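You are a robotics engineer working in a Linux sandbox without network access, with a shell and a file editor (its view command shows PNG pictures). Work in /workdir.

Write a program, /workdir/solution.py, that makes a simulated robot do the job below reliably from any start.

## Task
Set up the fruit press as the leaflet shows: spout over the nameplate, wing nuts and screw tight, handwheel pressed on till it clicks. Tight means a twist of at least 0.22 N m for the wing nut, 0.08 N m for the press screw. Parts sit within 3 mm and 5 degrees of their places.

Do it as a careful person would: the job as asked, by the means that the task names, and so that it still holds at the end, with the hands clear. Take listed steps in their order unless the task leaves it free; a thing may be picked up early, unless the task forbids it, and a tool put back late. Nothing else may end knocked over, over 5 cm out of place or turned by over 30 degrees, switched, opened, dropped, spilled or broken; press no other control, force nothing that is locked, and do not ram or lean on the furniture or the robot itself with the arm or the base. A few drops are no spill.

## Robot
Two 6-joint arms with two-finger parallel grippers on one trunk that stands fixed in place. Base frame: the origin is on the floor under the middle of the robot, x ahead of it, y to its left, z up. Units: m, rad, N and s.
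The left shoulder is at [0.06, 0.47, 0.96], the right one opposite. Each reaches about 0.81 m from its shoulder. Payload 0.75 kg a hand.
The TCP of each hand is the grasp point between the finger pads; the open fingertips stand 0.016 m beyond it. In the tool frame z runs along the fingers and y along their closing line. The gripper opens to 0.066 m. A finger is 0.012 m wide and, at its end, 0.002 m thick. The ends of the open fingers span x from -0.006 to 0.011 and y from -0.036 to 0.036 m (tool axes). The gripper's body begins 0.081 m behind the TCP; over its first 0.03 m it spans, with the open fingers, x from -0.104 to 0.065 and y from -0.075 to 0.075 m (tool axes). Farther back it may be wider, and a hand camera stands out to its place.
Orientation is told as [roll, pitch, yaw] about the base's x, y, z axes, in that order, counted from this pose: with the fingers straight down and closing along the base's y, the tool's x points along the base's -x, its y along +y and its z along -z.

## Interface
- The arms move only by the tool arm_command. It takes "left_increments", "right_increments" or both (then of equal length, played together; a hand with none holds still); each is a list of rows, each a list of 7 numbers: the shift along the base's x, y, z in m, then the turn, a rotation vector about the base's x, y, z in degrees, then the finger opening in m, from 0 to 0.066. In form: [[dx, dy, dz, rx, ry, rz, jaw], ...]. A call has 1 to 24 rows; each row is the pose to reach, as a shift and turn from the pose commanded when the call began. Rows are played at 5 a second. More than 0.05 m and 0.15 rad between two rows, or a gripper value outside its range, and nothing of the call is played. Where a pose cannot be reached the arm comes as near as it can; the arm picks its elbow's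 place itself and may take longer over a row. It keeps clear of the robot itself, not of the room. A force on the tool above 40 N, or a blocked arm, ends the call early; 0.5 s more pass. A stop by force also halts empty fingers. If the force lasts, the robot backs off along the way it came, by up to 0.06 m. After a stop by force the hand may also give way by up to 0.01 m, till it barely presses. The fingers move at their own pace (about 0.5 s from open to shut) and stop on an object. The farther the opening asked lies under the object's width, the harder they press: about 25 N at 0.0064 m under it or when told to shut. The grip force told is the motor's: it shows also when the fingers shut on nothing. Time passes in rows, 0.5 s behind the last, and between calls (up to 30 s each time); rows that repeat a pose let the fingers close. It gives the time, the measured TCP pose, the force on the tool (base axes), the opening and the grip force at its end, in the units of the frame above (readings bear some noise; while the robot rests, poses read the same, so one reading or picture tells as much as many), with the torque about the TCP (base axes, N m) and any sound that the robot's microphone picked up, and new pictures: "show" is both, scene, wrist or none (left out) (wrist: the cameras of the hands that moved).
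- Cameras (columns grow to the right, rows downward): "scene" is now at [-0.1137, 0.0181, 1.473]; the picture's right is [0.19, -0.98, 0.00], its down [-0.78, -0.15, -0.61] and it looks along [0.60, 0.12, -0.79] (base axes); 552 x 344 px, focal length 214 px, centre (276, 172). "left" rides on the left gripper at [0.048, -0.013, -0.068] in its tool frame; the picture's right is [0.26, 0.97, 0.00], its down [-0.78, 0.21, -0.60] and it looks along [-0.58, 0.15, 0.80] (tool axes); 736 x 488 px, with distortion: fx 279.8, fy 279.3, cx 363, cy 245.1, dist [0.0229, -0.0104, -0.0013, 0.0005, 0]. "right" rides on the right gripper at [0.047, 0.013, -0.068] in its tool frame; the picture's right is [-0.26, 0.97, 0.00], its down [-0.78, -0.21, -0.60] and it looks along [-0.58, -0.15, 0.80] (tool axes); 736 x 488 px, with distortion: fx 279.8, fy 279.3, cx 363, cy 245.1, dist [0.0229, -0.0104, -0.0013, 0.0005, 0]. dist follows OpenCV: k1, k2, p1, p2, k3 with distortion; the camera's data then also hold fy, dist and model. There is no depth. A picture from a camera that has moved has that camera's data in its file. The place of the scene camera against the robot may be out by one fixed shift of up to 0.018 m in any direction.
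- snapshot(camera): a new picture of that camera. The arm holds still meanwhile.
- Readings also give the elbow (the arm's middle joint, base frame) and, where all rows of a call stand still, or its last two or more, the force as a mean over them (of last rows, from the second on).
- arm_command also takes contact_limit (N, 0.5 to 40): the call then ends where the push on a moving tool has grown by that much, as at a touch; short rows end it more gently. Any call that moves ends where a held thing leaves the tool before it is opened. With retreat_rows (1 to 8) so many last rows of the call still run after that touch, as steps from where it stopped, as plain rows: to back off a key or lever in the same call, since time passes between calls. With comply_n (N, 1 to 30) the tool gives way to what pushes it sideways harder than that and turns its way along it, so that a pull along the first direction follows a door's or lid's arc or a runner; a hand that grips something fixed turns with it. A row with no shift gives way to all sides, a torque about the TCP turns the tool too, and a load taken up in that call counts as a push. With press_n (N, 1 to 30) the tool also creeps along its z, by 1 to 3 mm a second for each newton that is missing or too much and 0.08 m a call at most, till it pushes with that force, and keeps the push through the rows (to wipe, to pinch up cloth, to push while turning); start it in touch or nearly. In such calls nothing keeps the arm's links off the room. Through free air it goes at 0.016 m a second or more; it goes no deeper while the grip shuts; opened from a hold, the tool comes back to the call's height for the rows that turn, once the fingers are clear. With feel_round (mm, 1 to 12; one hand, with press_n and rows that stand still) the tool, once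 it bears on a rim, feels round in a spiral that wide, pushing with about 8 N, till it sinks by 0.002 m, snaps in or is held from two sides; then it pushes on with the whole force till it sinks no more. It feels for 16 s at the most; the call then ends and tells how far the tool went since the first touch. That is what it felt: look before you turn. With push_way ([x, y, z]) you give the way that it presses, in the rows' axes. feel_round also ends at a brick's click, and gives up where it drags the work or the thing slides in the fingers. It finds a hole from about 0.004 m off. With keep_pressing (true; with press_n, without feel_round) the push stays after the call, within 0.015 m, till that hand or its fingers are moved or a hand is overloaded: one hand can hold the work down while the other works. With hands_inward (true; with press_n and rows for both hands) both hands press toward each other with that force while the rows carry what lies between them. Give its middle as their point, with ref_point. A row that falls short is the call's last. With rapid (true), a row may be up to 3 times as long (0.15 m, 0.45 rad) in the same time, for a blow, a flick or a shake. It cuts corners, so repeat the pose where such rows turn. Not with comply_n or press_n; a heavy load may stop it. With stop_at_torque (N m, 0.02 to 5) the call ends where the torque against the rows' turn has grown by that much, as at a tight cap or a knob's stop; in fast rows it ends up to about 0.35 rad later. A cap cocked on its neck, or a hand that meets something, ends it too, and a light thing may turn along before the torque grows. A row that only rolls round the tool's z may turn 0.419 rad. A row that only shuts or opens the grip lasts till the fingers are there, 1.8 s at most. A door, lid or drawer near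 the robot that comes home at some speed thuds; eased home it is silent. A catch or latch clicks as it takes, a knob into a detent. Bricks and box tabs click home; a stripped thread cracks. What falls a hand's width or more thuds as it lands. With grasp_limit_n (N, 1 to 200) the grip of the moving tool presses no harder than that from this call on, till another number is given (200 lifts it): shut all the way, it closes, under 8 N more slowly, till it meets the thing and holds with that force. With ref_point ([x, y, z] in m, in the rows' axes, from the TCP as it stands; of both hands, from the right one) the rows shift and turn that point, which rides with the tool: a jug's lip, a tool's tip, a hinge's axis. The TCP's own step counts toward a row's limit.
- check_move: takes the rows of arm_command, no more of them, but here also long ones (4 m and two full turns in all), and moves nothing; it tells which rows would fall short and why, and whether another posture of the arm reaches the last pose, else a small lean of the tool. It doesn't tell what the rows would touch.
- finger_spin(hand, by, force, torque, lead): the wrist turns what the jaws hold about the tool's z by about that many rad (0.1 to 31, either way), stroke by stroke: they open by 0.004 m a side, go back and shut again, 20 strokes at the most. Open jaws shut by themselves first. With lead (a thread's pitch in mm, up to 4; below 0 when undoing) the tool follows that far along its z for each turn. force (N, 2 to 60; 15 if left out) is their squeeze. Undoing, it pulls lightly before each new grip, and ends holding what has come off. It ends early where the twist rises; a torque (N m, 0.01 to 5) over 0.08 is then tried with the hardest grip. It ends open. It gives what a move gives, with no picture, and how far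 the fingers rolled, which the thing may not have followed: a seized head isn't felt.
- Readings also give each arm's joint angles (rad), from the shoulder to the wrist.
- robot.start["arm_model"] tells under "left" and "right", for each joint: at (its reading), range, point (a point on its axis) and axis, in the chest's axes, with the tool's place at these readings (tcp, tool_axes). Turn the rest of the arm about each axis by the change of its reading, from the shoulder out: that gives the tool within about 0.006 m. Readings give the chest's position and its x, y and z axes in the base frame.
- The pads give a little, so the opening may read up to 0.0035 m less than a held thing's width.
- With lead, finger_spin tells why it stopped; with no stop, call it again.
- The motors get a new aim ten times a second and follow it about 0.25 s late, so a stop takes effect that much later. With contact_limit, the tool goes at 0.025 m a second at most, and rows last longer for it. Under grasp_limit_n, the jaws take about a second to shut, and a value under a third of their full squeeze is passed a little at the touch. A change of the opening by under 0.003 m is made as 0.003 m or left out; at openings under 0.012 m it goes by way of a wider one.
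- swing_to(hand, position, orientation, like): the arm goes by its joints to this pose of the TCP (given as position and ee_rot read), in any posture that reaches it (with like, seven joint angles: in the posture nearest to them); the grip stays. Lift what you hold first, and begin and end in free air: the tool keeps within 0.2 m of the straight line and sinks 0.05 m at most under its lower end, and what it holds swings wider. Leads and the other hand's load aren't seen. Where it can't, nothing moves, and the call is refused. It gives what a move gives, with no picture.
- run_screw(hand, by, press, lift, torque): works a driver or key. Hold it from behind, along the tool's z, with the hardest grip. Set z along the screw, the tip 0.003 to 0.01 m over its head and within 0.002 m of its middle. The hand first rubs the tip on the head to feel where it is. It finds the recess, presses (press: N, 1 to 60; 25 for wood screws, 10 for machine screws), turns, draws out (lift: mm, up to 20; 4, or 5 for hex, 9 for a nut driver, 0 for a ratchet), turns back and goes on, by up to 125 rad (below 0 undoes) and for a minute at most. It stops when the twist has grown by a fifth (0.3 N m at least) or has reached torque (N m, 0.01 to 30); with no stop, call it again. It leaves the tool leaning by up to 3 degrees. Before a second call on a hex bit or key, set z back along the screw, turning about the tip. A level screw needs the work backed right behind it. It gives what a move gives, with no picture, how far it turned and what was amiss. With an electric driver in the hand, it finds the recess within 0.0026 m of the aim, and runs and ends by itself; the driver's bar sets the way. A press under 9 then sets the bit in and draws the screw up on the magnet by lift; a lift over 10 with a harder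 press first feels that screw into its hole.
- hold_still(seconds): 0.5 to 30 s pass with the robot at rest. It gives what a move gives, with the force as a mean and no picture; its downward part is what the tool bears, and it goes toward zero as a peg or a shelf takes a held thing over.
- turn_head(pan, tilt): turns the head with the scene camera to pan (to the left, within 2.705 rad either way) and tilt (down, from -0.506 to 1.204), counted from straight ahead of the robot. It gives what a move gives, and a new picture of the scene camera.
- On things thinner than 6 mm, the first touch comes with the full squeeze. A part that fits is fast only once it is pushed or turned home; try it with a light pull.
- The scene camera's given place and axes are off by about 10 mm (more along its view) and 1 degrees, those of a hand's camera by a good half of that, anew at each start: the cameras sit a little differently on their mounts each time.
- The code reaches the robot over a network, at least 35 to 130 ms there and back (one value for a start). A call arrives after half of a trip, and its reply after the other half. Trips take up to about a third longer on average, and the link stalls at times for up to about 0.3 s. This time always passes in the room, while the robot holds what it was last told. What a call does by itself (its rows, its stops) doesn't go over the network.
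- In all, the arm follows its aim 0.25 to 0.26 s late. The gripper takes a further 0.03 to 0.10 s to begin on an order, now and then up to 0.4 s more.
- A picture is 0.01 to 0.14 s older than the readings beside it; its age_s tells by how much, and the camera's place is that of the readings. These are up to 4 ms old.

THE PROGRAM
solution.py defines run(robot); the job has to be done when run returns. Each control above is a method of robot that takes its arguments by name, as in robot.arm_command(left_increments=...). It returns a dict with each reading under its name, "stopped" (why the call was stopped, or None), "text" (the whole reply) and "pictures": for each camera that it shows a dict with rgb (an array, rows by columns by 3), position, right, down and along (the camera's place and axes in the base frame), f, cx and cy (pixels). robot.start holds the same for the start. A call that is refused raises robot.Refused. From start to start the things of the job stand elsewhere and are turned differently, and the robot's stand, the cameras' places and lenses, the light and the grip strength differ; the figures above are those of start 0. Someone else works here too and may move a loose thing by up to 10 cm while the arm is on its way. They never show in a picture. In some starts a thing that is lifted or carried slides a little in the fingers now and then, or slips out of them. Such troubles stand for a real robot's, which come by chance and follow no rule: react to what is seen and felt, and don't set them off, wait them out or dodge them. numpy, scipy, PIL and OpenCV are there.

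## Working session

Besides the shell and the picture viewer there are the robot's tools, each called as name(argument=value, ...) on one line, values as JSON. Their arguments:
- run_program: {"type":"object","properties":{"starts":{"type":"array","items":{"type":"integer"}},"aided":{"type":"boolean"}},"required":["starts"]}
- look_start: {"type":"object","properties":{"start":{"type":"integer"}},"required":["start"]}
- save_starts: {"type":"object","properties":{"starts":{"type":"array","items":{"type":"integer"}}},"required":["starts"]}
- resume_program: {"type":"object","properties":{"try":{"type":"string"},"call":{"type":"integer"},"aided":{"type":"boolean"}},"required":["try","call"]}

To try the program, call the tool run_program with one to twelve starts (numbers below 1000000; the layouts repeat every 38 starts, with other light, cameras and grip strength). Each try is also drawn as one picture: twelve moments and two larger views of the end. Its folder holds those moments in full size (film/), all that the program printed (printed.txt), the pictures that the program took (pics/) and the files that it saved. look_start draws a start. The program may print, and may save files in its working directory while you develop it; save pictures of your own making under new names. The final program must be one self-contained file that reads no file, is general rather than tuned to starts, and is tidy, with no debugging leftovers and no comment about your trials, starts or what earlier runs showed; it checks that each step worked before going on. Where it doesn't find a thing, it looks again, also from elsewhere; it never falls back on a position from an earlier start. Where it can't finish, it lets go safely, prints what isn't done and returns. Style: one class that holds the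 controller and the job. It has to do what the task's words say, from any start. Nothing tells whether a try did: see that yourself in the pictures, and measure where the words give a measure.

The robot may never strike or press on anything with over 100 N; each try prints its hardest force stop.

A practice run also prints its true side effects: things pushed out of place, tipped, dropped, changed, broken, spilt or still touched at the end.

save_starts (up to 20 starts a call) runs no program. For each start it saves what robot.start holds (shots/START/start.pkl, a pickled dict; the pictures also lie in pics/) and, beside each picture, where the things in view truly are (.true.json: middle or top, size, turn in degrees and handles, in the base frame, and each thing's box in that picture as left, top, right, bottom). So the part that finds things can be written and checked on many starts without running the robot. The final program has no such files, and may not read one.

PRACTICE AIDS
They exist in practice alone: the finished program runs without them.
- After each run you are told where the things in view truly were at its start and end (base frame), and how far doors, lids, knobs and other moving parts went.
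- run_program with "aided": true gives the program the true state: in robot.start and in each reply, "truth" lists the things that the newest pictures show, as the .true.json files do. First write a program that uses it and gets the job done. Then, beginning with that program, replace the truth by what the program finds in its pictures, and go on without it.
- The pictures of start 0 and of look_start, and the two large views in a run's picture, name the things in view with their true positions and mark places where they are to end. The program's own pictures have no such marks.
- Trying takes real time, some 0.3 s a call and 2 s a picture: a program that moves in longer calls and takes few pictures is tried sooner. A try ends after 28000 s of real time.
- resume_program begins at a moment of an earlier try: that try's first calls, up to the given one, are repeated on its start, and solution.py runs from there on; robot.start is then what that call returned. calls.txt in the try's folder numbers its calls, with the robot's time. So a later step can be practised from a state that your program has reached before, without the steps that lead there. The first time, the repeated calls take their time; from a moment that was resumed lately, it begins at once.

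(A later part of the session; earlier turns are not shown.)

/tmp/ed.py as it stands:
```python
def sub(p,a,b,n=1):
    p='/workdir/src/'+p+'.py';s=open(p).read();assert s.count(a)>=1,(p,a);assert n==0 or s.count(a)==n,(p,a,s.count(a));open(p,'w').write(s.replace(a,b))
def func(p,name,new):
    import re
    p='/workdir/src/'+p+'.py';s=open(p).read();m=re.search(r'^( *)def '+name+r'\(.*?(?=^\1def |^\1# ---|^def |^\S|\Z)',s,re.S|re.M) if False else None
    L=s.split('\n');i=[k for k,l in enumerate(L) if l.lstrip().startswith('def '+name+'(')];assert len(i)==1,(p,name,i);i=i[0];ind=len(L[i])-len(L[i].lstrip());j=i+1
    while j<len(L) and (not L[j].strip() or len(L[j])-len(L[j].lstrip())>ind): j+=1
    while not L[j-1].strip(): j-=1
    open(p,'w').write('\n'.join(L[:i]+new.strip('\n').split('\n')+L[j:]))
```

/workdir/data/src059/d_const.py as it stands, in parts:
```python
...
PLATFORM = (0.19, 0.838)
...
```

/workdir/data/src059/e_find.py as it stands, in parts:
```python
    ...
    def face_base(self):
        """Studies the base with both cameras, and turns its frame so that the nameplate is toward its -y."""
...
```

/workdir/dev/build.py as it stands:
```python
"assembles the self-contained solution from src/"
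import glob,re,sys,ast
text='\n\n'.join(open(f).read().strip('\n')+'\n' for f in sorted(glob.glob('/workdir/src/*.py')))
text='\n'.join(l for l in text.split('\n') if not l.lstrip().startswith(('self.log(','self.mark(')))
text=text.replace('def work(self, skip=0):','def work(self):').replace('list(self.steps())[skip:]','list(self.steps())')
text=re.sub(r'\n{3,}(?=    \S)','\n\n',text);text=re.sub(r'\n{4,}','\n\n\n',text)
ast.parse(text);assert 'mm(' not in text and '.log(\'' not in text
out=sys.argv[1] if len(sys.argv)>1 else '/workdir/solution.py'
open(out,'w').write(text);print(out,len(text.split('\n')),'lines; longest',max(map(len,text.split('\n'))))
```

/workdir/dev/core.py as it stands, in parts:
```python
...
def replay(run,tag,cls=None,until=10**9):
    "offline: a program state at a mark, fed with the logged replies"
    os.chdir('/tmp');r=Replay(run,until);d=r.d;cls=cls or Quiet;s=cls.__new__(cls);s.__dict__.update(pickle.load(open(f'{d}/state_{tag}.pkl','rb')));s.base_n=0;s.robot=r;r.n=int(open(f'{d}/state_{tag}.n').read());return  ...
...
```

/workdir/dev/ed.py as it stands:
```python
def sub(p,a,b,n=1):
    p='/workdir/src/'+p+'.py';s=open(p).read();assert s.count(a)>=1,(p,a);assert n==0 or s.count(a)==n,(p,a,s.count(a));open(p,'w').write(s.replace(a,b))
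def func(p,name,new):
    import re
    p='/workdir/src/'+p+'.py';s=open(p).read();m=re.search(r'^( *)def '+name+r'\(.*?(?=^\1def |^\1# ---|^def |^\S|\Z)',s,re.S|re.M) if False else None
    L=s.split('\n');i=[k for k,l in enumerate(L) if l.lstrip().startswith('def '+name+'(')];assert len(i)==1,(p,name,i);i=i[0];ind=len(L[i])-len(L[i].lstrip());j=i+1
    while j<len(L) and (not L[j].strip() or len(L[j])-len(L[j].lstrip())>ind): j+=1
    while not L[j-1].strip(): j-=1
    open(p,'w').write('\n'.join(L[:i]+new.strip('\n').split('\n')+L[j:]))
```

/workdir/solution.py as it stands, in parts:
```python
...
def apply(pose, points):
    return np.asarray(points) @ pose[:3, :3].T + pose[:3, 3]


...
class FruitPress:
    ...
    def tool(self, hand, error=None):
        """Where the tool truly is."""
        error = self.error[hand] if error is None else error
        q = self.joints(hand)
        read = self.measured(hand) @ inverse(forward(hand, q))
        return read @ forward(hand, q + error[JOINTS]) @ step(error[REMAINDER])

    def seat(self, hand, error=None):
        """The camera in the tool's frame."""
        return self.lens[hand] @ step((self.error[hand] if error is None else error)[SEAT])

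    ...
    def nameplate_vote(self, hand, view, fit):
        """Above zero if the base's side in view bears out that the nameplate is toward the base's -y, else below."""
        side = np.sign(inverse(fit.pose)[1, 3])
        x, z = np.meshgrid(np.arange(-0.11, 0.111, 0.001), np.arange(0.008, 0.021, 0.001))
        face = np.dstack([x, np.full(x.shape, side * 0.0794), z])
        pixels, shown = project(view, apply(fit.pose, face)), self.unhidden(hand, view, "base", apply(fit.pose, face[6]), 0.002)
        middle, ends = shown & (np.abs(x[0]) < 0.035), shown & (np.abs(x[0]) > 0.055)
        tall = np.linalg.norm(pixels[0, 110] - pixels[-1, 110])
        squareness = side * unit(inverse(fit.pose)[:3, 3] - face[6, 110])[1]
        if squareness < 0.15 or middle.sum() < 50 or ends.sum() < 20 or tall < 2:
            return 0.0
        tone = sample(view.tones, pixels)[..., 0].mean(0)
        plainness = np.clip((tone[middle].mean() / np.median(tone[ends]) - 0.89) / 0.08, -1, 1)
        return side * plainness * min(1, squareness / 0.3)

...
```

View /workdir/runs/059_start1045/film.png

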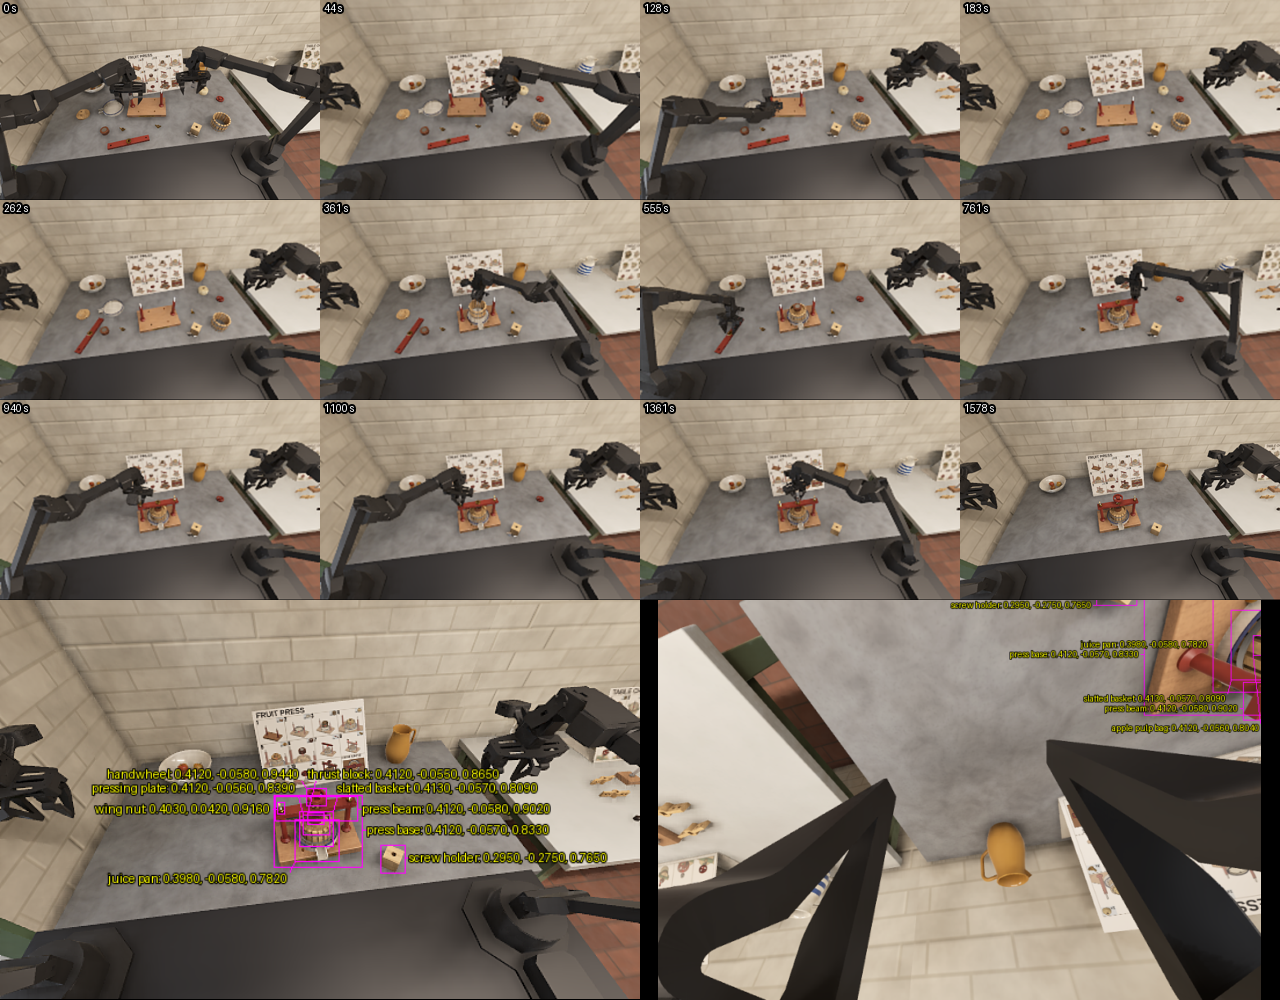

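```bash
cd /workdir && ls runs/059_start1045/film | tr '\n' ' '; python3 - <<'E'
import cv2,glob
im=cv2.imread('/workdir/runs/059_start1045/film.png')[760:900,240:420]
cv2.imwrite('/workdir/dev/z.png',cv2.resize(im,None,fx=5,fy=5,interpolation=cv2.INTER_CUBIC))
f=sorted(glob.glob('/workdir/runs/059_start1045/film/*'));print([(x.split('/')[-1],cv2.imread(x).shape) for x in f[-3:] if x.endswith(('png','jpg'))])
E
ls runs/059_start1045/pics | tail -5
```

```text
00_0s.png 01_44s.png 02_128s.png 03_183s.png 04_262s.png 05_361s.png 06_555s.png 07_761s.png 08_940s.png 09_1100s.png 10_1361s.png 11_1578s.png [('09_1100s.png', (400, 640, 3)), ('10_1361s.png', (400, 640, 3)), ('11_1578s.png', (400, 640, 3))]
945_right.png
957_right.json
957_right.png
971_right.json
971_right.png
```

View /workdir/dev/v.png

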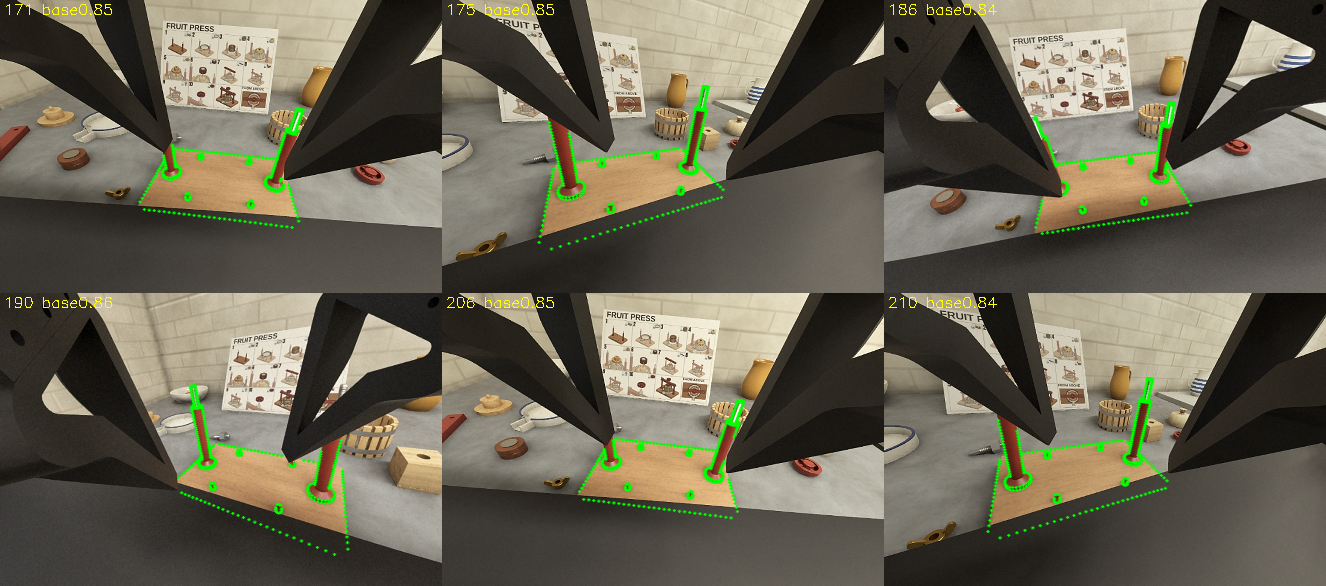

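```bash
cd /workdir && grep -n "^PLATFORM" src/*.py; grep -n "nameplate_vote" src/*.py; grep -n "def unhidden" -A12 src/*.py; ls -l --time-style=+%H:%M runs/059_start10{36,37,41,47}/printed.txt runs/059_start1036/solution.py runs/060_*/printed.txt runs/060_start435/solution.py | awk '{print $6,$7}'
python3 - <<'E'
import sys;sys.path.insert(0,'dev')
from ed import *
sub('e_find','''        middle, ends = shown & (np.abs(x[0]) < 0.035)''','''        shown &= over_platform(self.tool(hand) @ self.seat(hand), apply(fit.pose, face[0]))
        middle, ends = shown & (np.abs(x[0]) < 0.035)''')
E
cat >> src/d_const.py <<'E'
E
tail -25 src/d_const.py
```

```text
src/d_const.py:20:PLATFORM = (0.19, 0.838)
src/e_find.py:205:                    self.votes += self.nameplate_vote(hand, view, fit)
src/e_find.py:302:    def nameplate_vote(self, hand, view, fit):
src/e_find.py:330:                    self.votes += self.nameplate_vote(hand, picture, fit) if fit.good else 0.0
src/e_ctl.py:170:    def unhidden(self, hand, view, but, points, margin):
src/e_ctl.py-171-        """Which points, given in the camera's frame, show in its picture."""
src/e_ctl.py-172-        shown = in_sight(view, points)
src/e_ctl.py-173-        for shape, pose in self.screens(hand, but):
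src/e_ctl.py-174-            shown[shown] = ~hidden(shape, apply(inverse(pose), points[shown]), inverse(pose)[:3, 3], margin)
src/e_ctl.py-175-        return shown
src/e_ctl.py-176-
src/e_ctl.py-177-    def match(self, hand, view, name, thorough=True, guessed=False):
src/e_ctl.py-178-        """Fits a part near where it is thought to be.  The pan's round wall fits at any turn, so the fit is whole only
src/e_ctl.py-179-        with its spout; that is sought all round if the turn is only guessed, or if it is not where it should show."""
src/e_ctl.py-180-        for _ in range(2):
src/e_ctl.py-181-            expected, screens = self.expect(hand, name), self.screens(hand, name)
src/e_ctl.py-182-            fit = fit_part(view, name, expected.pose, expected.spread, screens, thorough)
21:38 runs/059_start1036/printed.txt
20:59 runs/059_start1036/solution.py
21:37 runs/059_start1037/printed.txt
21:37 runs/059_start1041/printed.txt
21:43 runs/059_start1047/printed.txt
23:10 runs/060_start435/printed.txt
22:31 runs/060_start435/solution.py
23:09 runs/060_start473/printed.txt
23:07 runs/060_start511/printed.txt
BUILT = {name: np.vstack([apply(at(stud, 0, PARTS[name].seat, yaw), PARTS[name].shape.cloud)
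                          for stud in (STUDS if name in NUTS else [0])
                          for yaw in {"pan": (0, PI), "nut1": (0, PI / 2)}.get(name, [0])]) for name in ORDER}
PARKED = {hand: pointing((0.3, SHOULDER[hand][1], 1.08), 0.0, 0.2) for hand in HANDS}
OVERVIEW = ((0.34, 0.11, 0.1), (0.43, 0.13, 0.2), (0.25, 0.13, 0.0), (0.26, 0.4, 0.0), (0.34, 0.42, 0.1), (0.42, 0.4, 0.2))
SIDESTEPS = [at(0.035 * np.cos(a), 0.035 * np.sin(a), z) for a in np.arange(6) * PI / 3 for z in (0.02, 0.12)]
PLATFORM = (0.19, 0.838)
UPRIGHT_REACH = 0.562
EMPTY = 0.0015
CELL = 0.005
PERCH_STEP = 0.004
LEANS = [step([0, 0, 0, 0.11 * k * np.cos(a), 0.11 * k * np.sin(a), 0]) for k in range(7) for a in around(max(6 * k, 1))]
SEARCH_STEP = 0.003
SEARCH_GRID = np.mgrid[0.17:0.8:SEARCH_STEP, -0.75:0.75:SEARCH_STEP]
# An arm's unknowns: its joints' offsets, the camera's seat, and a remainder that passes.
JOINTS, SEAT, REMAINDER = slice(0, 6), slice(6, 12), slice(12, 18)
ARM_DOUBT = np.array([22, 16, 16, 45, 30, 36, 3, 3, 7, 6, 6, 6, 1, 1, 1, 3, 3, 3]) * 0.001
HOLD_DOUBT = np.array([0.0015, 0.0012, 0.0015, 0.04, 0.06, 0.04])
STRAY = np.array([0.006, 0.006, 0.006, 0.1, 0.1, 0.15])
CLOSE = np.array([0.0005, 0.0005, 0.001, 0.015, 0.015, 0.01])
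FINE = np.array([0.0007, 0.0007, 0.003, 0.015, 0.015, 0.008])
FAIR = np.array([0.0015, 0.0015, 0.004, 0.025, 0.025, 0.025])
LOOSE = np.array([0.0018, 0.0018, 0.002, 0.035, 0.035, 0.1])
```

View /workdir/runs/059_start1045/pics/971_right.png

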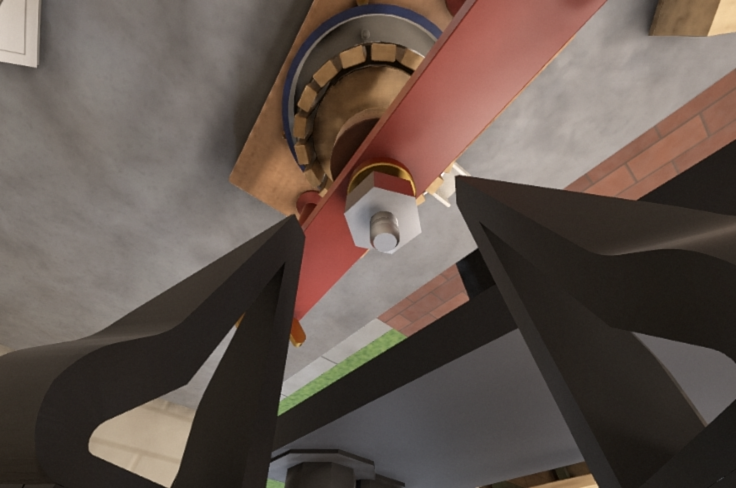

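```bash
cd /workdir && python3 - <<'E'
s=open('src/d_const.py').read().rstrip('\n')+'''


def over_platform(camera, points):
    """Which points, given in a camera's frame, it sees past the edge of the robot's own platform."""
    eye, points = camera[:3, 3], apply(camera, points)
    share = np.clip((PLATFORM[0] - eye[0]) / np.maximum(points[:, 0] - eye[0], 1e-6), 0, 1)
    return eye[2] + share * (points[:, 2] - eye[2]) > PLATFORM[1] + 0.01


'''
open('src/d_const.py','w').write(s)
E
cat > dev/t70.py <<'E'
"votes of the logged looks at the base, without and with the platform's mask"
import core
from core import *
mask=core.over_platform
class V(Quiet):
    verbose=False
    def nameplate_vote(s,hand,view,fit):
        core.over_platform=lambda c,p:np.ones(len(p),bool);a=super().nameplate_vote(hand,view,fit)
        core.over_platform=mask;b=super().nameplate_vote(hand,view,fit)
        s.seen.append((round(float(a),1),round(float(b),1)));return a
for run in sys.argv[1:]:
    try:
        s=replay(run,'reachd',V);s.forearm_margin=.005;s.seen=[];v=s.votes;x=s.where['base'][0,3]
        try: s.face_base()
        except Exception as e: s.seen.append(str(e)[:30])
        print(run,'x',round(x,3),'before',round(v,1),s.seen,flush=True)
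    except Exception as e: print(run,'skip',repr(e)[:60])
E
cd dev; export OMP_NUM_THREADS=1 OPENBLAS_NUM_THREADS=1
(timeout 70 python3 t70.py 060_start473 060_start511 058_start418 058_start420 058_start422 058_start426 > /tmp/a.txt 2>&1 & timeout 70 python3 t70.py 060_start435 058_start419 058_start421 058_start423 058_start424 054_start390 > /tmp/b.txt 2>&1; wait); cat /tmp/a.txt /tmp/b.txt; sed -n 198,207p ../src/e_find.py
python3 - <<'E'
import cv2
im=cv2.imread('/workdir/runs/059_start1045/film/11_1578s.png')[165:285,255:385]
cv2.imwrite('/workdir/dev/z.png',cv2.resize(im,None,fx=6,fy=6,interpolation=cv2.INTER_CUBIC))
E
```

```text
060_start473 x 0.29 before -2.5 [(1.0, 0.0), (0.0, 0.0), (1.0, 0.0), (0.0, 0.0), (0.0, 0.0), (1.0, 0.0), (0.0, 0.0), (-0.1, 0.0), (0.0, 0.0), (0.0, 0.0), 'the nameplate is not found']
060_start511 x 0.356 before -1.9 [(-1.0, -1.0), (0.0, 0.0), (0.3, -1.0), (-1.0, -1.0), (0.0, 0.0), (-1.0, -1.0)]
058_start418 x 0.434 before -3.7 [(-1.0, -1.0), (0.0, 0.0), (-1.0, -1.0), (-1.0, 0.0), (0.0, 0.0), (-1.0, -1.0)]
058_start420 x 0.364 before 5.5 [(1.0, 1.0), (0.0, 0.0), (1.0, 1.0), (1.0, 1.0), (0.0, 0.0), (-1.0, -1.0)]
058_start422 x 0.342 before -3.5 [(-0.1, -0.1), (0.0, 0.0), (-1.0, -1.0), (0.1, 0.1), (0.0, 0.0), (-1.0, -1.0)]
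058_start426 x 0.398 before 3.1 [(1.0, 1.0), (0.0, 0.0), (1.0, 1.0), (0.9, 0.9), (0.0, 0.0), (-0.9, -0.9)]
060_start435 x 0.323 before -2.7 [(-1.0, -1.0), (0.0, 0.0), (1.0, 0.0), (-1.0, -1.0), (0.0, 0.0), (-1.0, 0.0)]
058_start419 x 0.381 before -4.0 [(-1.0, -1.0), (0.0, 0.0), (-1.0, -1.0), (-1.0, -1.0), (0.0, 0.0), (-1.0, -1.0)]
058_start421 x 0.4 before -2.4 [(-1.0, -1.0), (0.0, 0.0), (-0.5, -0.5), (-1.0, -1.0), (0.0, 0.0), (-1.0, -1.0)]
058_start423 x 0.408 before -4.4 [(-0.8, -0.8), (0.0, 0.0), (-0.3, -0.3), (-0.2, -0.2), (0.0, 0.0), (-1.0, -1.0)]
058_start424 x 0.357 before -7.0 [(0.0, 0.0), (-1.0, -1.0), (0.0, 0.0), (-1.0, -1.0), (0.0, 0.0), (-1.0, -1.0)]
054_start390 skip IndexError('list index out of range')
        """Takes a picture, checks the known parts in it and looks for the others.  The base comes first, since it
        calibrates the arm; the bag, whose vague outline fits other round parts too, comes only after those."""
        view = self.picture(hand)
        for name in [name for name in PARTS if name in self.where]:
            if name == "base" or self.calibrated[hand]:
                fit = self.sight(hand, view, name, 0.68)
                if name == "base" and fit.good and not self.fitted:
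                    self.votes += self.nameplate_vote(hand, view, fit)
        for name in self.missing():
            if name == "base" or (self.calibrated[hand] and not (name == "bag" and {"pan", "plate"} & set(self.missing()))):
```

View /workdir/dev/z.png

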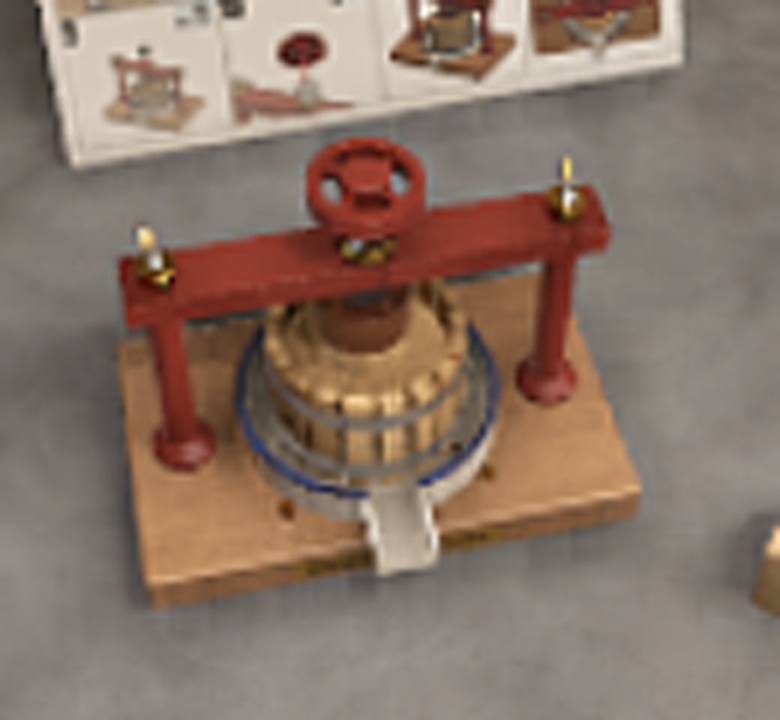

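```bash
cd /workdir && python3 dev/build.py && python3 -c "import solution" && diff data/sol059.py solution.py; grep -nE "open\(|pickle|truth|/workdir|self\.log|self\.mark" solution.py; cp solution.py data/sol061.py; cp -r src data/src061
```

```text
/workdir/solution.py 2302 lines; longest 137
745a746,752
> def over_platform(camera, points):
>     """Which points, given in a camera's frame, it sees past the edge of the robot's own platform."""
>     eye, points = camera[:3, 3], apply(camera, points)
>     share = np.clip((PLATFORM[0] - eye[0]) / np.maximum(points[:, 0] - eye[0], 1e-6), 0, 1)
>     return eye[2] + share * (points[:, 2] - eye[2]) > PLATFORM[1] + 0.01
> 
> 
757c764
<         self.chance = np.random.default_rng(0)
---
>         self.chance, self.forearm_margin = np.random.default_rng(0), 0.005
1472a1480
>         shown &= over_platform(self.tool(hand) @ self.seat(hand), apply(fit.pose, face[0]))
1536c1544
<                 room = min(room, forearm_clearance(hand, backward(hand, poses[k] @ grip), points) - 0.005)
---
>                 room = min(room, forearm_clearance(hand, backward(hand, poses[k] @ grip), points) - self.forearm_margin)
1827a1836,1841
>     def draft(self):
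>         """A copy of what is known, to plan ahead on.  It leaves the forearm more room, as the base may end off its goal."""
>         plan = copy.copy(self)
>         plan.where, plan.fitted, plan.forearm_margin = dict(self.where), [], 0.026
>         return plan
> 
1835,1836c1849,1850
<                 before, after = (min([np.inf] + [hold.cost for hold in self.holds(name, poses, 0.03, points, every, True).values()])
<                                  for points in (self.obstacles(name), later))
---
>                 before, after = (min([np.inf] + [hold.cost for hold in plan.holds(name, poses, 0.03, points, every, True).values()])
>                                  for plan, points in ((self, self.obstacles(name)), (self.draft(), later)))
1842,1844c1856,1857
<         """How hard the carries would be with the base at a goal, worked out on a copy of what is known."""
<         plan, costs = copy.copy(self), []
<         plan.where, plan.fitted = dict(self.where), []
---
>         """How hard the carries would be with the base at a goal."""
>         plan, costs = self.draft(), []
```

run_program(starts=[1048,1049,1050,1051,1052,1053,1054,1055,1056,1057,1058,1081])

```text
start 1048: the program ran to its end; ended at 1560 s after 983 calls; force stops 0; side effects: none; picture: runs/061_start1048/film.png
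truly, at the start (base frame, m): press base middle [0.453, 0.082, 0.833], turned -91.0 degrees; juice pan middle [0.517, 0.391, 0.752], turned 110.0 degrees; slatted basket middle [0.29, -0.152, 0.775], turned -172.0 degrees; apple pulp bag middle [0.566, -0.16, 0.77], turned 98.0 degrees; pressing plate middle [0.318, 0.357, 0.763], turned -128.0 degrees; thrust block middle [0.597, 0.251, 0.753], turned -106.0 degrees; press beam middle [0.58, 0.055, 0.752], turned 92.0 degrees; wing nut middle [0.402, 0.255, 0.75], turned 171.0 degrees; wing nut middle [0.303, 0.039, 0.75], turned -100.0 degrees; press screw middle [0.353, -0.371, 0.751], turned 83.0 degrees; handwheel middle [0.456, -0.398, 0.75], turned -167.0 degrees; screw holder middle [0.396, -0.225, 0.765], turned -90.0 degrees; fruit press leaflet middle [0.74, 0.056, 0.873], turned -90.0 degrees
truly, at the end (base frame, m): press base middle [0.354, 0.033, 0.833], turned -121.0 degrees; juice pan middle [0.339, 0.04, 0.782], turned -118.0 degrees; slatted basket middle [0.353, 0.033, 0.809], turned -177.0 degrees; pressing plate middle [0.354, 0.032, 0.839], turned -161.0 degrees; thrust block middle [0.353, 0.032, 0.865], turned -139.0 degrees; press beam middle [0.354, 0.032, 0.902], turned 59.0 degrees; wing nut middle [0.405, 0.119, 0.916], turned 123.0 degrees; wing nut middle [0.302, -0.053, 0.916], turned -138.0 degrees; press screw middle [0.354, 0.032, 0.913], turned -121.0 degrees; handwheel middle [0.354, 0.032, 0.944], turned -67.0 degrees; screw holder middle [0.396, -0.225, 0.765], turned -90.0 degrees
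put on the basket: the basket does not sit in its place
put on the beam: the fingers do not get round the beam
The fruit press is set up.

start 1049: the program ran to its end; ended at 1638 s after 1088 calls; force stops 0; side effects: none; picture: runs/061_start1049/film.png
truly, at the start (base frame, m): press base middle [0.622, -0.06, 0.833], turned -88.0 degrees; juice pan middle [0.663, 0.231, 0.752], turned -18.0 degrees; slatted basket middle [0.694, -0.288, 0.775], turned -14.0 degrees; apple pulp bag middle [0.692, -0.479, 0.77], turned 38.0 degrees; pressing plate middle [0.457, 0.339, 0.763], turned -63.0 degrees; thrust block middle [0.523, 0.168, 0.753], turned 85.0 degrees; press beam middle [0.49, -0.07, 0.752], turned -96.0 degrees; wing nut middle [0.408, -0.137, 0.75], turned 32.0 degrees; wing nut middle [0.413, -0.188, 0.75], turned 165.0 degrees; press screw middle [0.444, -0.405, 0.751], turned 105.0 degrees; handwheel middle [0.475, -0.267, 0.75], turned -131.0 degrees; screw holder middle [0.546, -0.375, 0.765], turned -90.0 degrees
truly, at the end (base frame, m): press base middle [0.414, -0.047, 0.833], turned -89.0 degrees; juice pan middle [0.398, -0.046, 0.782], turned -90.0 degrees; slatted basket middle [0.415, -0.046, 0.809], turned 0.0 degrees; apple pulp bag middle [0.414, -0.047, 0.804], turned 65.0 degrees; pressing plate middle [0.415, -0.046, 0.839], turned 104.0 degrees; thrust block middle [0.414, -0.046, 0.865], turned 86.0 degrees; press beam middle [0.415, -0.047, 0.902], turned -89.0 degrees; wing nut middle [0.416, -0.147, 0.916], turned 32.0 degrees; wing nut middle [0.413, 0.053, 0.916], turned -43.0 degrees; press screw middle [0.415, -0.047, 0.913], turned -132.0 degrees; handwheel middle [0.415, -0.047,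 0.944], turned -113.0 degrees; screw holder middle [0.546, -0.375, 0.765], turned -90.0 degrees
The fruit press is set up.

start 1050: the program ran to its end; ended at 1561 s after 1026 calls; force stops 0; side effects: none; picture: runs/061_start1050/film.png
truly, at the start (base frame, m): press base middle [0.594, -0.063, 0.833], turned 174.0 degrees; juice pan middle [0.518, 0.184, 0.752], turned 85.0 degrees; slatted basket middle [0.653, -0.243, 0.775], turned -88.0 degrees; apple pulp bag middle [0.602, -0.37, 0.77], turned 6.0 degrees; pressing plate middle [0.512, 0.363, 0.763], turned 70.0 degrees; thrust block middle [0.384, 0.379, 0.753], turned 112.0 degrees; press beam middle [0.388, -0.046, 0.752], turned -71.0 degrees; wing nut middle [0.351, 0.184, 0.75], turned 110.0 degrees; wing nut middle [0.553, -0.513, 0.75], turned -60.0 degrees; press screw middle [0.443, -0.488, 0.751], turned 128.0 degrees; handwheel middle [0.387, -0.316, 0.75], turned -132.0 degrees; screw holder middle [0.496, -0.275, 0.765], turned -90.0 degrees
truly, at the end (base frame, m): press base middle [0.39, -0.051, 0.833], turned 98.0 degrees; juice pan middle [0.405, -0.05, 0.782], turned 98.0 degrees; slatted basket middle [0.39, -0.05, 0.809], turned -80.0 degrees; apple pulp bag middle [0.39, -0.051, 0.804], turned 30.0 degrees; pressing plate middle [0.39, -0.05, 0.839], turned -6.0 degrees; thrust block middle [0.39, -0.05, 0.865], turned 134.0 degrees; press beam middle [0.39, -0.05, 0.902], turned -82.0 degrees; wing nut middle [0.376, 0.048, 0.916], turned 115.0 degrees; wing nut middle [0.404, -0.15, 0.916], turned 8.0 degrees; press screw middle [0.39, -0.05, 0.913], turned -128.0 degrees; handwheel middle [0.39, -0.05, 0.944], turned -100.0 degrees;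 screw holder middle [0.496, -0.275, 0.765], turned -90.0 degrees
put on the plate: the arm was stopped on its way
The fruit press is set up.

start 1051: the program ran to its end; ended at 1454 s after 898 calls; force stops 0; side effects: none; picture: runs/061_start1051/film.png
truly, at the start (base frame, m): press base middle [0.425, -0.075, 0.833], turned -95.0 degrees; juice pan middle [0.485, 0.218, 0.752], turned -99.0 degrees; slatted basket middle [0.496, -0.316, 0.775], turned -65.0 degrees; apple pulp bag middle [0.304, -0.56, 0.77], turned -78.0 degrees; pressing plate middle [0.295, 0.404, 0.763], turned -40.0 degrees; thrust block middle [0.339, 0.179, 0.753], turned -141.0 degrees; press beam middle [0.246, -0.101, 0.752], turned -113.0 degrees; wing nut middle [0.227, 0.085, 0.75], turned -32.0 degrees; wing nut middle [0.559, -0.082, 0.75], turned 126.0 degrees; press screw middle [0.282, -0.401, 0.751], turned 75.0 degrees; handwheel middle [0.264, -0.282, 0.75], turned -110.0 degrees; screw holder middle [0.346, -0.375, 0.765], turned -90.0 degrees; fruit press leaflet middle [0.717, -0.073, 0.873], turned -93.0 degrees
truly, at the end (base frame, m): press base middle [0.416, -0.056, 0.833], turned -97.0 degrees; juice pan middle [0.401, -0.054, 0.782], turned -97.0 degrees; slatted basket middle [0.416, -0.055, 0.809], turned -29.0 degrees; apple pulp bag middle [0.416, -0.056, 0.804], turned -39.0 degrees; pressing plate middle [0.416, -0.056, 0.839], turned 128.0 degrees; thrust block middle [0.416, -0.056, 0.865], turned 31.0 degrees; press beam middle [0.416, -0.056, 0.902], turned 82.0 degrees; wing nut middle [0.429, 0.043, 0.916], turned 175.0 degrees; wing nut middle [0.403, -0.155, 0.916], turned -166.0 degrees; press screw middle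 [0.416, -0.056, 0.913], turned 158.0 degrees; handwheel middle [0.416, -0.056, 0.944], turned 139.0 degrees; screw holder middle [0.346, -0.375, 0.765], turned -90.0 degrees
The fruit press is set up.

start 1052: the program ran to its end; ended at 1479 s after 954 calls; force stops 0; side effects: none; picture: runs/061_start1052/film.png
truly, at the start (base frame, m): press base middle [0.448, 0.144, 0.833], turned -82.0 degrees; juice pan middle [0.499, 0.398, 0.752], turned -96.0 degrees; slatted basket middle [0.527, -0.097, 0.775], turned -140.0 degrees; apple pulp bag middle [0.592, -0.257, 0.77], turned -1.0 degrees; pressing plate middle [0.312, 0.559, 0.763], turned -74.0 degrees; thrust block middle [0.329, 0.378, 0.753], turned -101.0 degrees; press beam middle [0.302, 0.21, 0.752], turned -87.0 degrees; wing nut middle [0.52, 0.554, 0.75], turned -124.0 degrees; wing nut middle [0.467, -0.329, 0.75], turned -61.0 degrees; press screw middle [0.27, -0.007, 0.751], turned -155.0 degrees; handwheel middle [0.402, -0.085, 0.75], turned -77.0 degrees; screw holder middle [0.396, -0.175, 0.765], turned -90.0 degrees
truly, at the end (base frame, m): press base middle [0.359, 0.023, 0.833], turned -106.0 degrees; juice pan middle [0.345, 0.027, 0.782], turned -106.0 degrees; slatted basket middle [0.358, 0.023, 0.809], turned -95.0 degrees; pressing plate middle [0.359, 0.022, 0.839], turned -149.0 degrees; thrust block middle [0.358, 0.022, 0.865], turned -151.0 degrees; press beam middle [0.359, 0.022, 0.902], turned -106.0 degrees; wing nut middle [0.386, 0.119, 0.916], turned 103.0 degrees; wing nut middle [0.331, -0.074, 0.916], turned 20.0 degrees; press screw middle [0.359, 0.022, 0.913], turned 151.0 degrees; handwheel middle [0.359, 0.022, 0.944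], turned -60.0 degrees; screw holder middle [0.396, -0.175, 0.765], turned -90.0 degrees
put on the bag: the bag does not sit in its place
The fruit press is set up.

start 1053: the program ran to its end; ended at 1537 s after 990 calls; force stops 0; side effects: none; picture: runs/061_start1053/film.png
truly, at the start (base frame, m): press base middle [0.498, -0.095, 0.833], turned -68.0 degrees; juice pan middle [0.554, 0.183, 0.752], turned -91.0 degrees; slatted basket middle [0.516, -0.366, 0.775], turned -167.0 degrees; apple pulp bag middle [0.655, -0.456, 0.77], turned 36.0 degrees; pressing plate middle [0.395, 0.305, 0.763], turned 104.0 degrees; thrust block middle [0.321, -0.004, 0.753], turned 142.0 degrees; press beam middle [0.305, -0.314, 0.752], turned 79.0 degrees; wing nut middle [0.232, -0.09, 0.75], turned 139.0 degrees; wing nut middle [0.47, -0.52, 0.75], turned 4.0 degrees; press screw middle [0.376, -0.581, 0.751], turned -151.0 degrees; handwheel middle [0.375, -0.498, 0.75], turned -148.0 degrees; screw holder middle [0.396, -0.375, 0.765], turned -90.0 degrees
truly, at the end (base frame, m): press base middle [0.397, -0.051, 0.833], turned -71.0 degrees; juice pan middle [0.383, -0.057, 0.782], turned -71.0 degrees; slatted basket middle [0.398, -0.051, 0.809], turned -82.0 degrees; pressing plate middle [0.396, -0.051, 0.839], turned -61.0 degrees; thrust block middle [0.397, -0.05, 0.865], turned 136.0 degrees; press beam middle [0.397, -0.051, 0.902], turned 109.0 degrees; wing nut middle [0.364, 0.043, 0.916], turned 55.0 degrees; wing nut middle [0.43, -0.146, 0.916], turned 37.0 degrees; handwheel middle [0.397, -0.051, 0.944], turned -99.0 degrees; screw holder middle [0.396, -0.375, 0.765], turned -90.0 degrees
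put on the basket: the arm was stopped on its way
put on the wheel: the arm was stopped on its way
The fruit press is set up.

start 1054: the program ran to its end; ended at 1676 s after 1099 calls; force stops 0; side effects: none; picture: runs/061_start1054/film.png
truly, at the start (base frame, m): press base middle [0.443, 0.124, 0.833], turned 178.0 degrees; juice pan middle [0.411, 0.36, 0.752], turned 35.0 degrees; slatted basket middle [0.462, -0.113, 0.775], turned 38.0 degrees; apple pulp bag middle [0.555, -0.322, 0.77], turned -123.0 degrees; pressing plate middle [0.362, 0.542, 0.763], turned 75.0 degrees; thrust block middle [0.256, 0.411, 0.753], turned -97.0 degrees; press beam middle [0.257, 0.178, 0.752], turned -91.0 degrees; wing nut middle [0.241, 0.015, 0.75], turned -112.0 degrees; wing nut middle [0.296, 0.0, 0.75], turned -74.0 degrees; press screw middle [0.236, -0.064, 0.751], turned -17.0 degrees; handwheel middle [0.282, -0.395, 0.75], turned -80.0 degrees; screw holder middle [0.346, -0.225, 0.765], turned -90.0 degrees; fruit press leaflet middle [0.72, 0.122, 0.873], turned -89.0 degrees
truly, at the end (base frame, m): press base middle [0.391, -0.041, 0.833], turned 125.0 degrees; juice pan middle [0.404, -0.033, 0.782], turned 124.0 degrees; slatted basket middle [0.391, -0.04, 0.809], turned 151.0 degrees; pressing plate middle [0.391, -0.041, 0.839], turned -55.0 degrees; thrust block middle [0.391, -0.04, 0.865], turned -3.0 degrees; press beam middle [0.391, -0.041, 0.902], turned -55.0 degrees; wing nut middle [0.447, -0.123, 0.916], turned 19.0 degrees; wing nut middle [0.334, 0.042, 0.916], turned -68.0 degrees; press screw middle [0.391, -0.041, 0.913], turned -132.0 degrees; handwheel middle [0.391, -0.041, 0.944], turned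 -163.0 degrees; screw holder middle [0.346, -0.225, 0.765], turned -90.0 degrees
put on the pan: the press is not where it was
The fruit press is set up.

start 1055: the program ran to its end; ended at 1578 s after 1031 calls; force stops 0; side effects: none; picture: runs/061_start1055/film.png
truly, at the start (base frame, m): press base middle [0.568, -0.079, 0.833], turned -93.0 degrees; juice pan middle [0.548, 0.244, 0.752], turned -167.0 degrees; slatted basket middle [0.599, -0.322, 0.775], turned -105.0 degrees; apple pulp bag middle [0.74, -0.415, 0.77], turned -36.0 degrees; pressing plate middle [0.483, 0.417, 0.763], turned 88.0 degrees; thrust block middle [0.369, 0.296, 0.753], turned 30.0 degrees; press beam middle [0.384, -0.085, 0.752], turned 69.0 degrees; wing nut middle [0.467, 0.086, 0.75], turned 173.0 degrees; wing nut middle [0.701, -0.203, 0.75], turned -56.0 degrees; press screw middle [0.385, -0.266, 0.751], turned -99.0 degrees; handwheel middle [0.402, -0.418, 0.75], turned -28.0 degrees; screw holder middle [0.496, -0.325, 0.765], turned -90.0 degrees
truly, at the end (base frame, m): press base middle [0.386, -0.053, 0.833], turned -92.0 degrees; juice pan middle [0.372, -0.053, 0.782], turned -93.0 degrees; slatted basket middle [0.386, -0.053, 0.809], turned -49.0 degrees; pressing plate middle [0.386, -0.052, 0.839], turned 29.0 degrees; thrust block middle [0.386, -0.052, 0.865], turned 58.0 degrees; press beam middle [0.385, -0.053, 0.902], turned -92.0 degrees; wing nut middle [0.39, 0.047, 0.916], turned 66.0 degrees; wing nut middle [0.381, -0.153, 0.916], turned 31.0 degrees; handwheel middle [0.385, -0.053, 0.944], turned 12.0 degrees; screw holder middle [0.496, -0.325, 0.765], turned -90.0 degrees
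The fruit press is set up.

start 1056: the program ran to its end; ended at 1473 s after 938 calls; force stops 0; side effects: none; picture: runs/061_start1056/film.png
truly, at the start (base frame, m): press base middle [0.553, 0.021, 0.833], turned -88.0 degrees; juice pan middle [0.592, 0.275, 0.752], turned -91.0 degrees; slatted basket middle [0.556, -0.245, 0.775], turned -177.0 degrees; apple pulp bag middle [0.603, -0.374, 0.77], turned -109.0 degrees; pressing plate middle [0.546, 0.445, 0.763], turned 122.0 degrees; thrust block middle [0.414, 0.303, 0.753], turned -46.0 degrees; press beam middle [0.363, 0.025, 0.752], turned 68.0 degrees; wing nut middle [0.319, 0.2, 0.75], turned 100.0 degrees; wing nut middle [0.317, -0.307, 0.75], turned -135.0 degrees; press screw middle [0.635, -0.153, 0.751], turned 90.0 degrees; handwheel middle [0.348, -0.409, 0.75], turned -29.0 degrees; screw holder middle [0.446, -0.275, 0.765], turned -90.0 degrees
truly, at the end (base frame, m): press base middle [0.384, -0.045, 0.833], turned -77.0 degrees; juice pan middle [0.37, -0.049, 0.782], turned -77.0 degrees; slatted basket middle [0.384, -0.045, 0.809], turned -120.0 degrees; apple pulp bag middle [0.384, -0.045, 0.804], turned -86.0 degrees; pressing plate middle [0.385, -0.045, 0.839], turned 103.0 degrees; thrust block middle [0.385, -0.044, 0.865], turned -17.0 degrees; press beam middle [0.385, -0.046, 0.902], turned -77.0 degrees; wing nut middle [0.361, 0.052, 0.916], turned 119.0 degrees; wing nut middle [0.407, -0.142, 0.916], turned -178.0 degrees; handwheel middle [0.385, -0.046, 0.944], turned 13.0 degrees; screw holder middle [0.446, -0.275, 0.765], turned -90.0 degrees
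put on the wheel: the arm was stopped on its way
The fruit press is set up.

start 1057: the program ran to its end; ended at 1422 s after 933 calls; force stops 0; side effects: none; picture: runs/061_start1057/film.png
truly, at the start (base frame, m): press base middle [0.534, -0.059, 0.833], turned 90.0 degrees; juice pan middle [0.557, 0.226, 0.752], turned -155.0 degrees; slatted basket middle [0.558, -0.32, 0.775], turned -113.0 degrees; apple pulp bag middle [0.591, -0.47, 0.77], turned 64.0 degrees; pressing plate middle [0.365, 0.378, 0.763], turned 81.0 degrees; thrust block middle [0.397, 0.244, 0.753], turned 85.0 degrees; press beam middle [0.338, -0.093, 0.752], turned -84.0 degrees; wing nut middle [0.337, 0.152, 0.75], turned 96.0 degrees; wing nut middle [0.358, -0.309, 0.75], turned -154.0 degrees; press screw middle [0.419, -0.235, 0.751], turned -155.0 degrees; handwheel middle [0.466, -0.489, 0.75], turned -163.0 degrees; screw holder middle [0.446, -0.325, 0.765], turned -90.0 degrees
truly, at the end (base frame, m): press base middle [0.385, -0.056, 0.833], turned 84.0 degrees; juice pan middle [0.4, -0.057, 0.782], turned 84.0 degrees; slatted basket middle [0.385, -0.056, 0.809], turned -73.0 degrees; apple pulp bag middle [0.385, -0.057, 0.804], turned 86.0 degrees; pressing plate middle [0.384, -0.055, 0.839], turned -123.0 degrees; thrust block middle [0.384, -0.054, 0.865], turned 122.0 degrees; press beam middle [0.385, -0.057, 0.902], turned -96.0 degrees; wing nut middle [0.395, 0.043, 0.916], turned -128.0 degrees; wing nut middle [0.375, -0.156, 0.916], turned -140.0 degrees; press screw middle [0.385, -0.057, 0.913], turned 177.0 degrees; handwheel middle [0.385, -0.057, 0.944], turned -106.0 degrees; screw holder middle [0.446,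 -0.325, 0.765], turned -90.0 degrees
The fruit press is set up.

start 1058: the program ran to its end; ended at 1473 s after 936 calls; force stops 0; side effects: none; picture: runs/061_start1058/film.png
truly, at the start (base frame, m): press base middle [0.486, -0.018, 0.833], turned -146.0 degrees; juice pan middle [0.517, 0.256, 0.752], turned -126.0 degrees; slatted basket middle [0.54, -0.305, 0.775], turned 73.0 degrees; apple pulp bag middle [0.548, -0.446, 0.77], turned -42.0 degrees; pressing plate middle [0.312, 0.347, 0.763], turned 74.0 degrees; thrust block middle [0.352, 0.218, 0.753], turned 9.0 degrees; press beam middle [0.266, 0.02, 0.752], turned 109.0 degrees; wing nut middle [0.408, 0.421, 0.75], turned -129.0 degrees; wing nut middle [0.322, -0.251, 0.75], turned 173.0 degrees; press screw middle [0.317, -0.349, 0.751], turned 68.0 degrees; handwheel middle [0.434, -0.442, 0.75], turned -125.0 degrees; screw holder middle [0.396, -0.325, 0.765], turned -90.0 degrees
truly, at the end (base frame, m): press base middle [0.381, -0.046, 0.833], turned -85.0 degrees; juice pan middle [0.366, -0.047, 0.782], turned -85.0 degrees; slatted basket middle [0.38, -0.045, 0.809], turned 129.0 degrees; pressing plate middle [0.38, -0.045, 0.839], turned -108.0 degrees; thrust block middle [0.38, -0.045, 0.865], turned -49.0 degrees; press beam middle [0.381, -0.045, 0.902], turned -85.0 degrees; wing nut middle [0.372, 0.054, 0.916], turned 98.0 degrees; wing nut middle [0.389, -0.145, 0.916], turned -174.0 degrees; press screw middle [0.381, -0.045, 0.913], turned 154.0 degrees; handwheel middle [0.381, -0.045, 0.944], turned -78.0 degrees; screw holder middle [0.396, -0.325, 0.765], turned -90.0 degrees
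The fruit press is set up.

start 1081: the program ran to its end; ended at 1508 s after 954 calls; force stops 0; side effects: none; picture: runs/061_start1081/film.png
truly, at the start (base frame, m): press base middle [0.445, 0.145, 0.833], turned -78.0 degrees; juice pan middle [0.489, 0.413, 0.752], turned -107.0 degrees; slatted basket middle [0.485, -0.072, 0.775], turned -83.0 degrees; apple pulp bag middle [0.447, -0.361, 0.77], turned -2.0 degrees; pressing plate middle [0.506, 0.576, 0.763], turned 15.0 degrees; thrust block middle [0.333, 0.392, 0.753], turned 38.0 degrees; press beam middle [0.294, 0.085, 0.752], turned 86.0 degrees; wing nut middle [0.255, 0.252, 0.75], turned 110.0 degrees; wing nut middle [0.583, -0.179, 0.75], turned -48.0 degrees; press screw middle [0.599, 0.041, 0.751], turned -153.0 degrees; handwheel middle [0.356, -0.276, 0.75], turned 5.0 degrees; screw holder middle [0.396, -0.175, 0.765], turned -90.0 degrees; fruit press leaflet middle [0.76, 0.112, 0.873], turned -93.0 degrees
truly, at the end (base frame, m): press base middle [0.329, 0.042, 0.833], turned -92.0 degrees; juice pan middle [0.314, 0.042, 0.782], turned -92.0 degrees; slatted basket middle [0.329, 0.042, 0.809], turned -7.0 degrees; pressing plate middle [0.33, 0.042, 0.839], turned -60.0 degrees; thrust block middle [0.33, 0.041, 0.865], turned -12.0 degrees; press beam middle [0.329, 0.041, 0.902], turned 88.0 degrees; wing nut middle [0.332, 0.142, 0.916], turned 121.0 degrees; wing nut middle [0.325, -0.058, 0.916], turned 31.0 degrees; press screw middle [0.329, 0.041, 0.913], turned -151.0 degrees; handwheel middle [0.329, 0.041, 0.944], turned -33.0 degrees; screw holder middle [0.396, -0.175, 0.765], turned -90.0 degrees
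The fruit press is set up.
```

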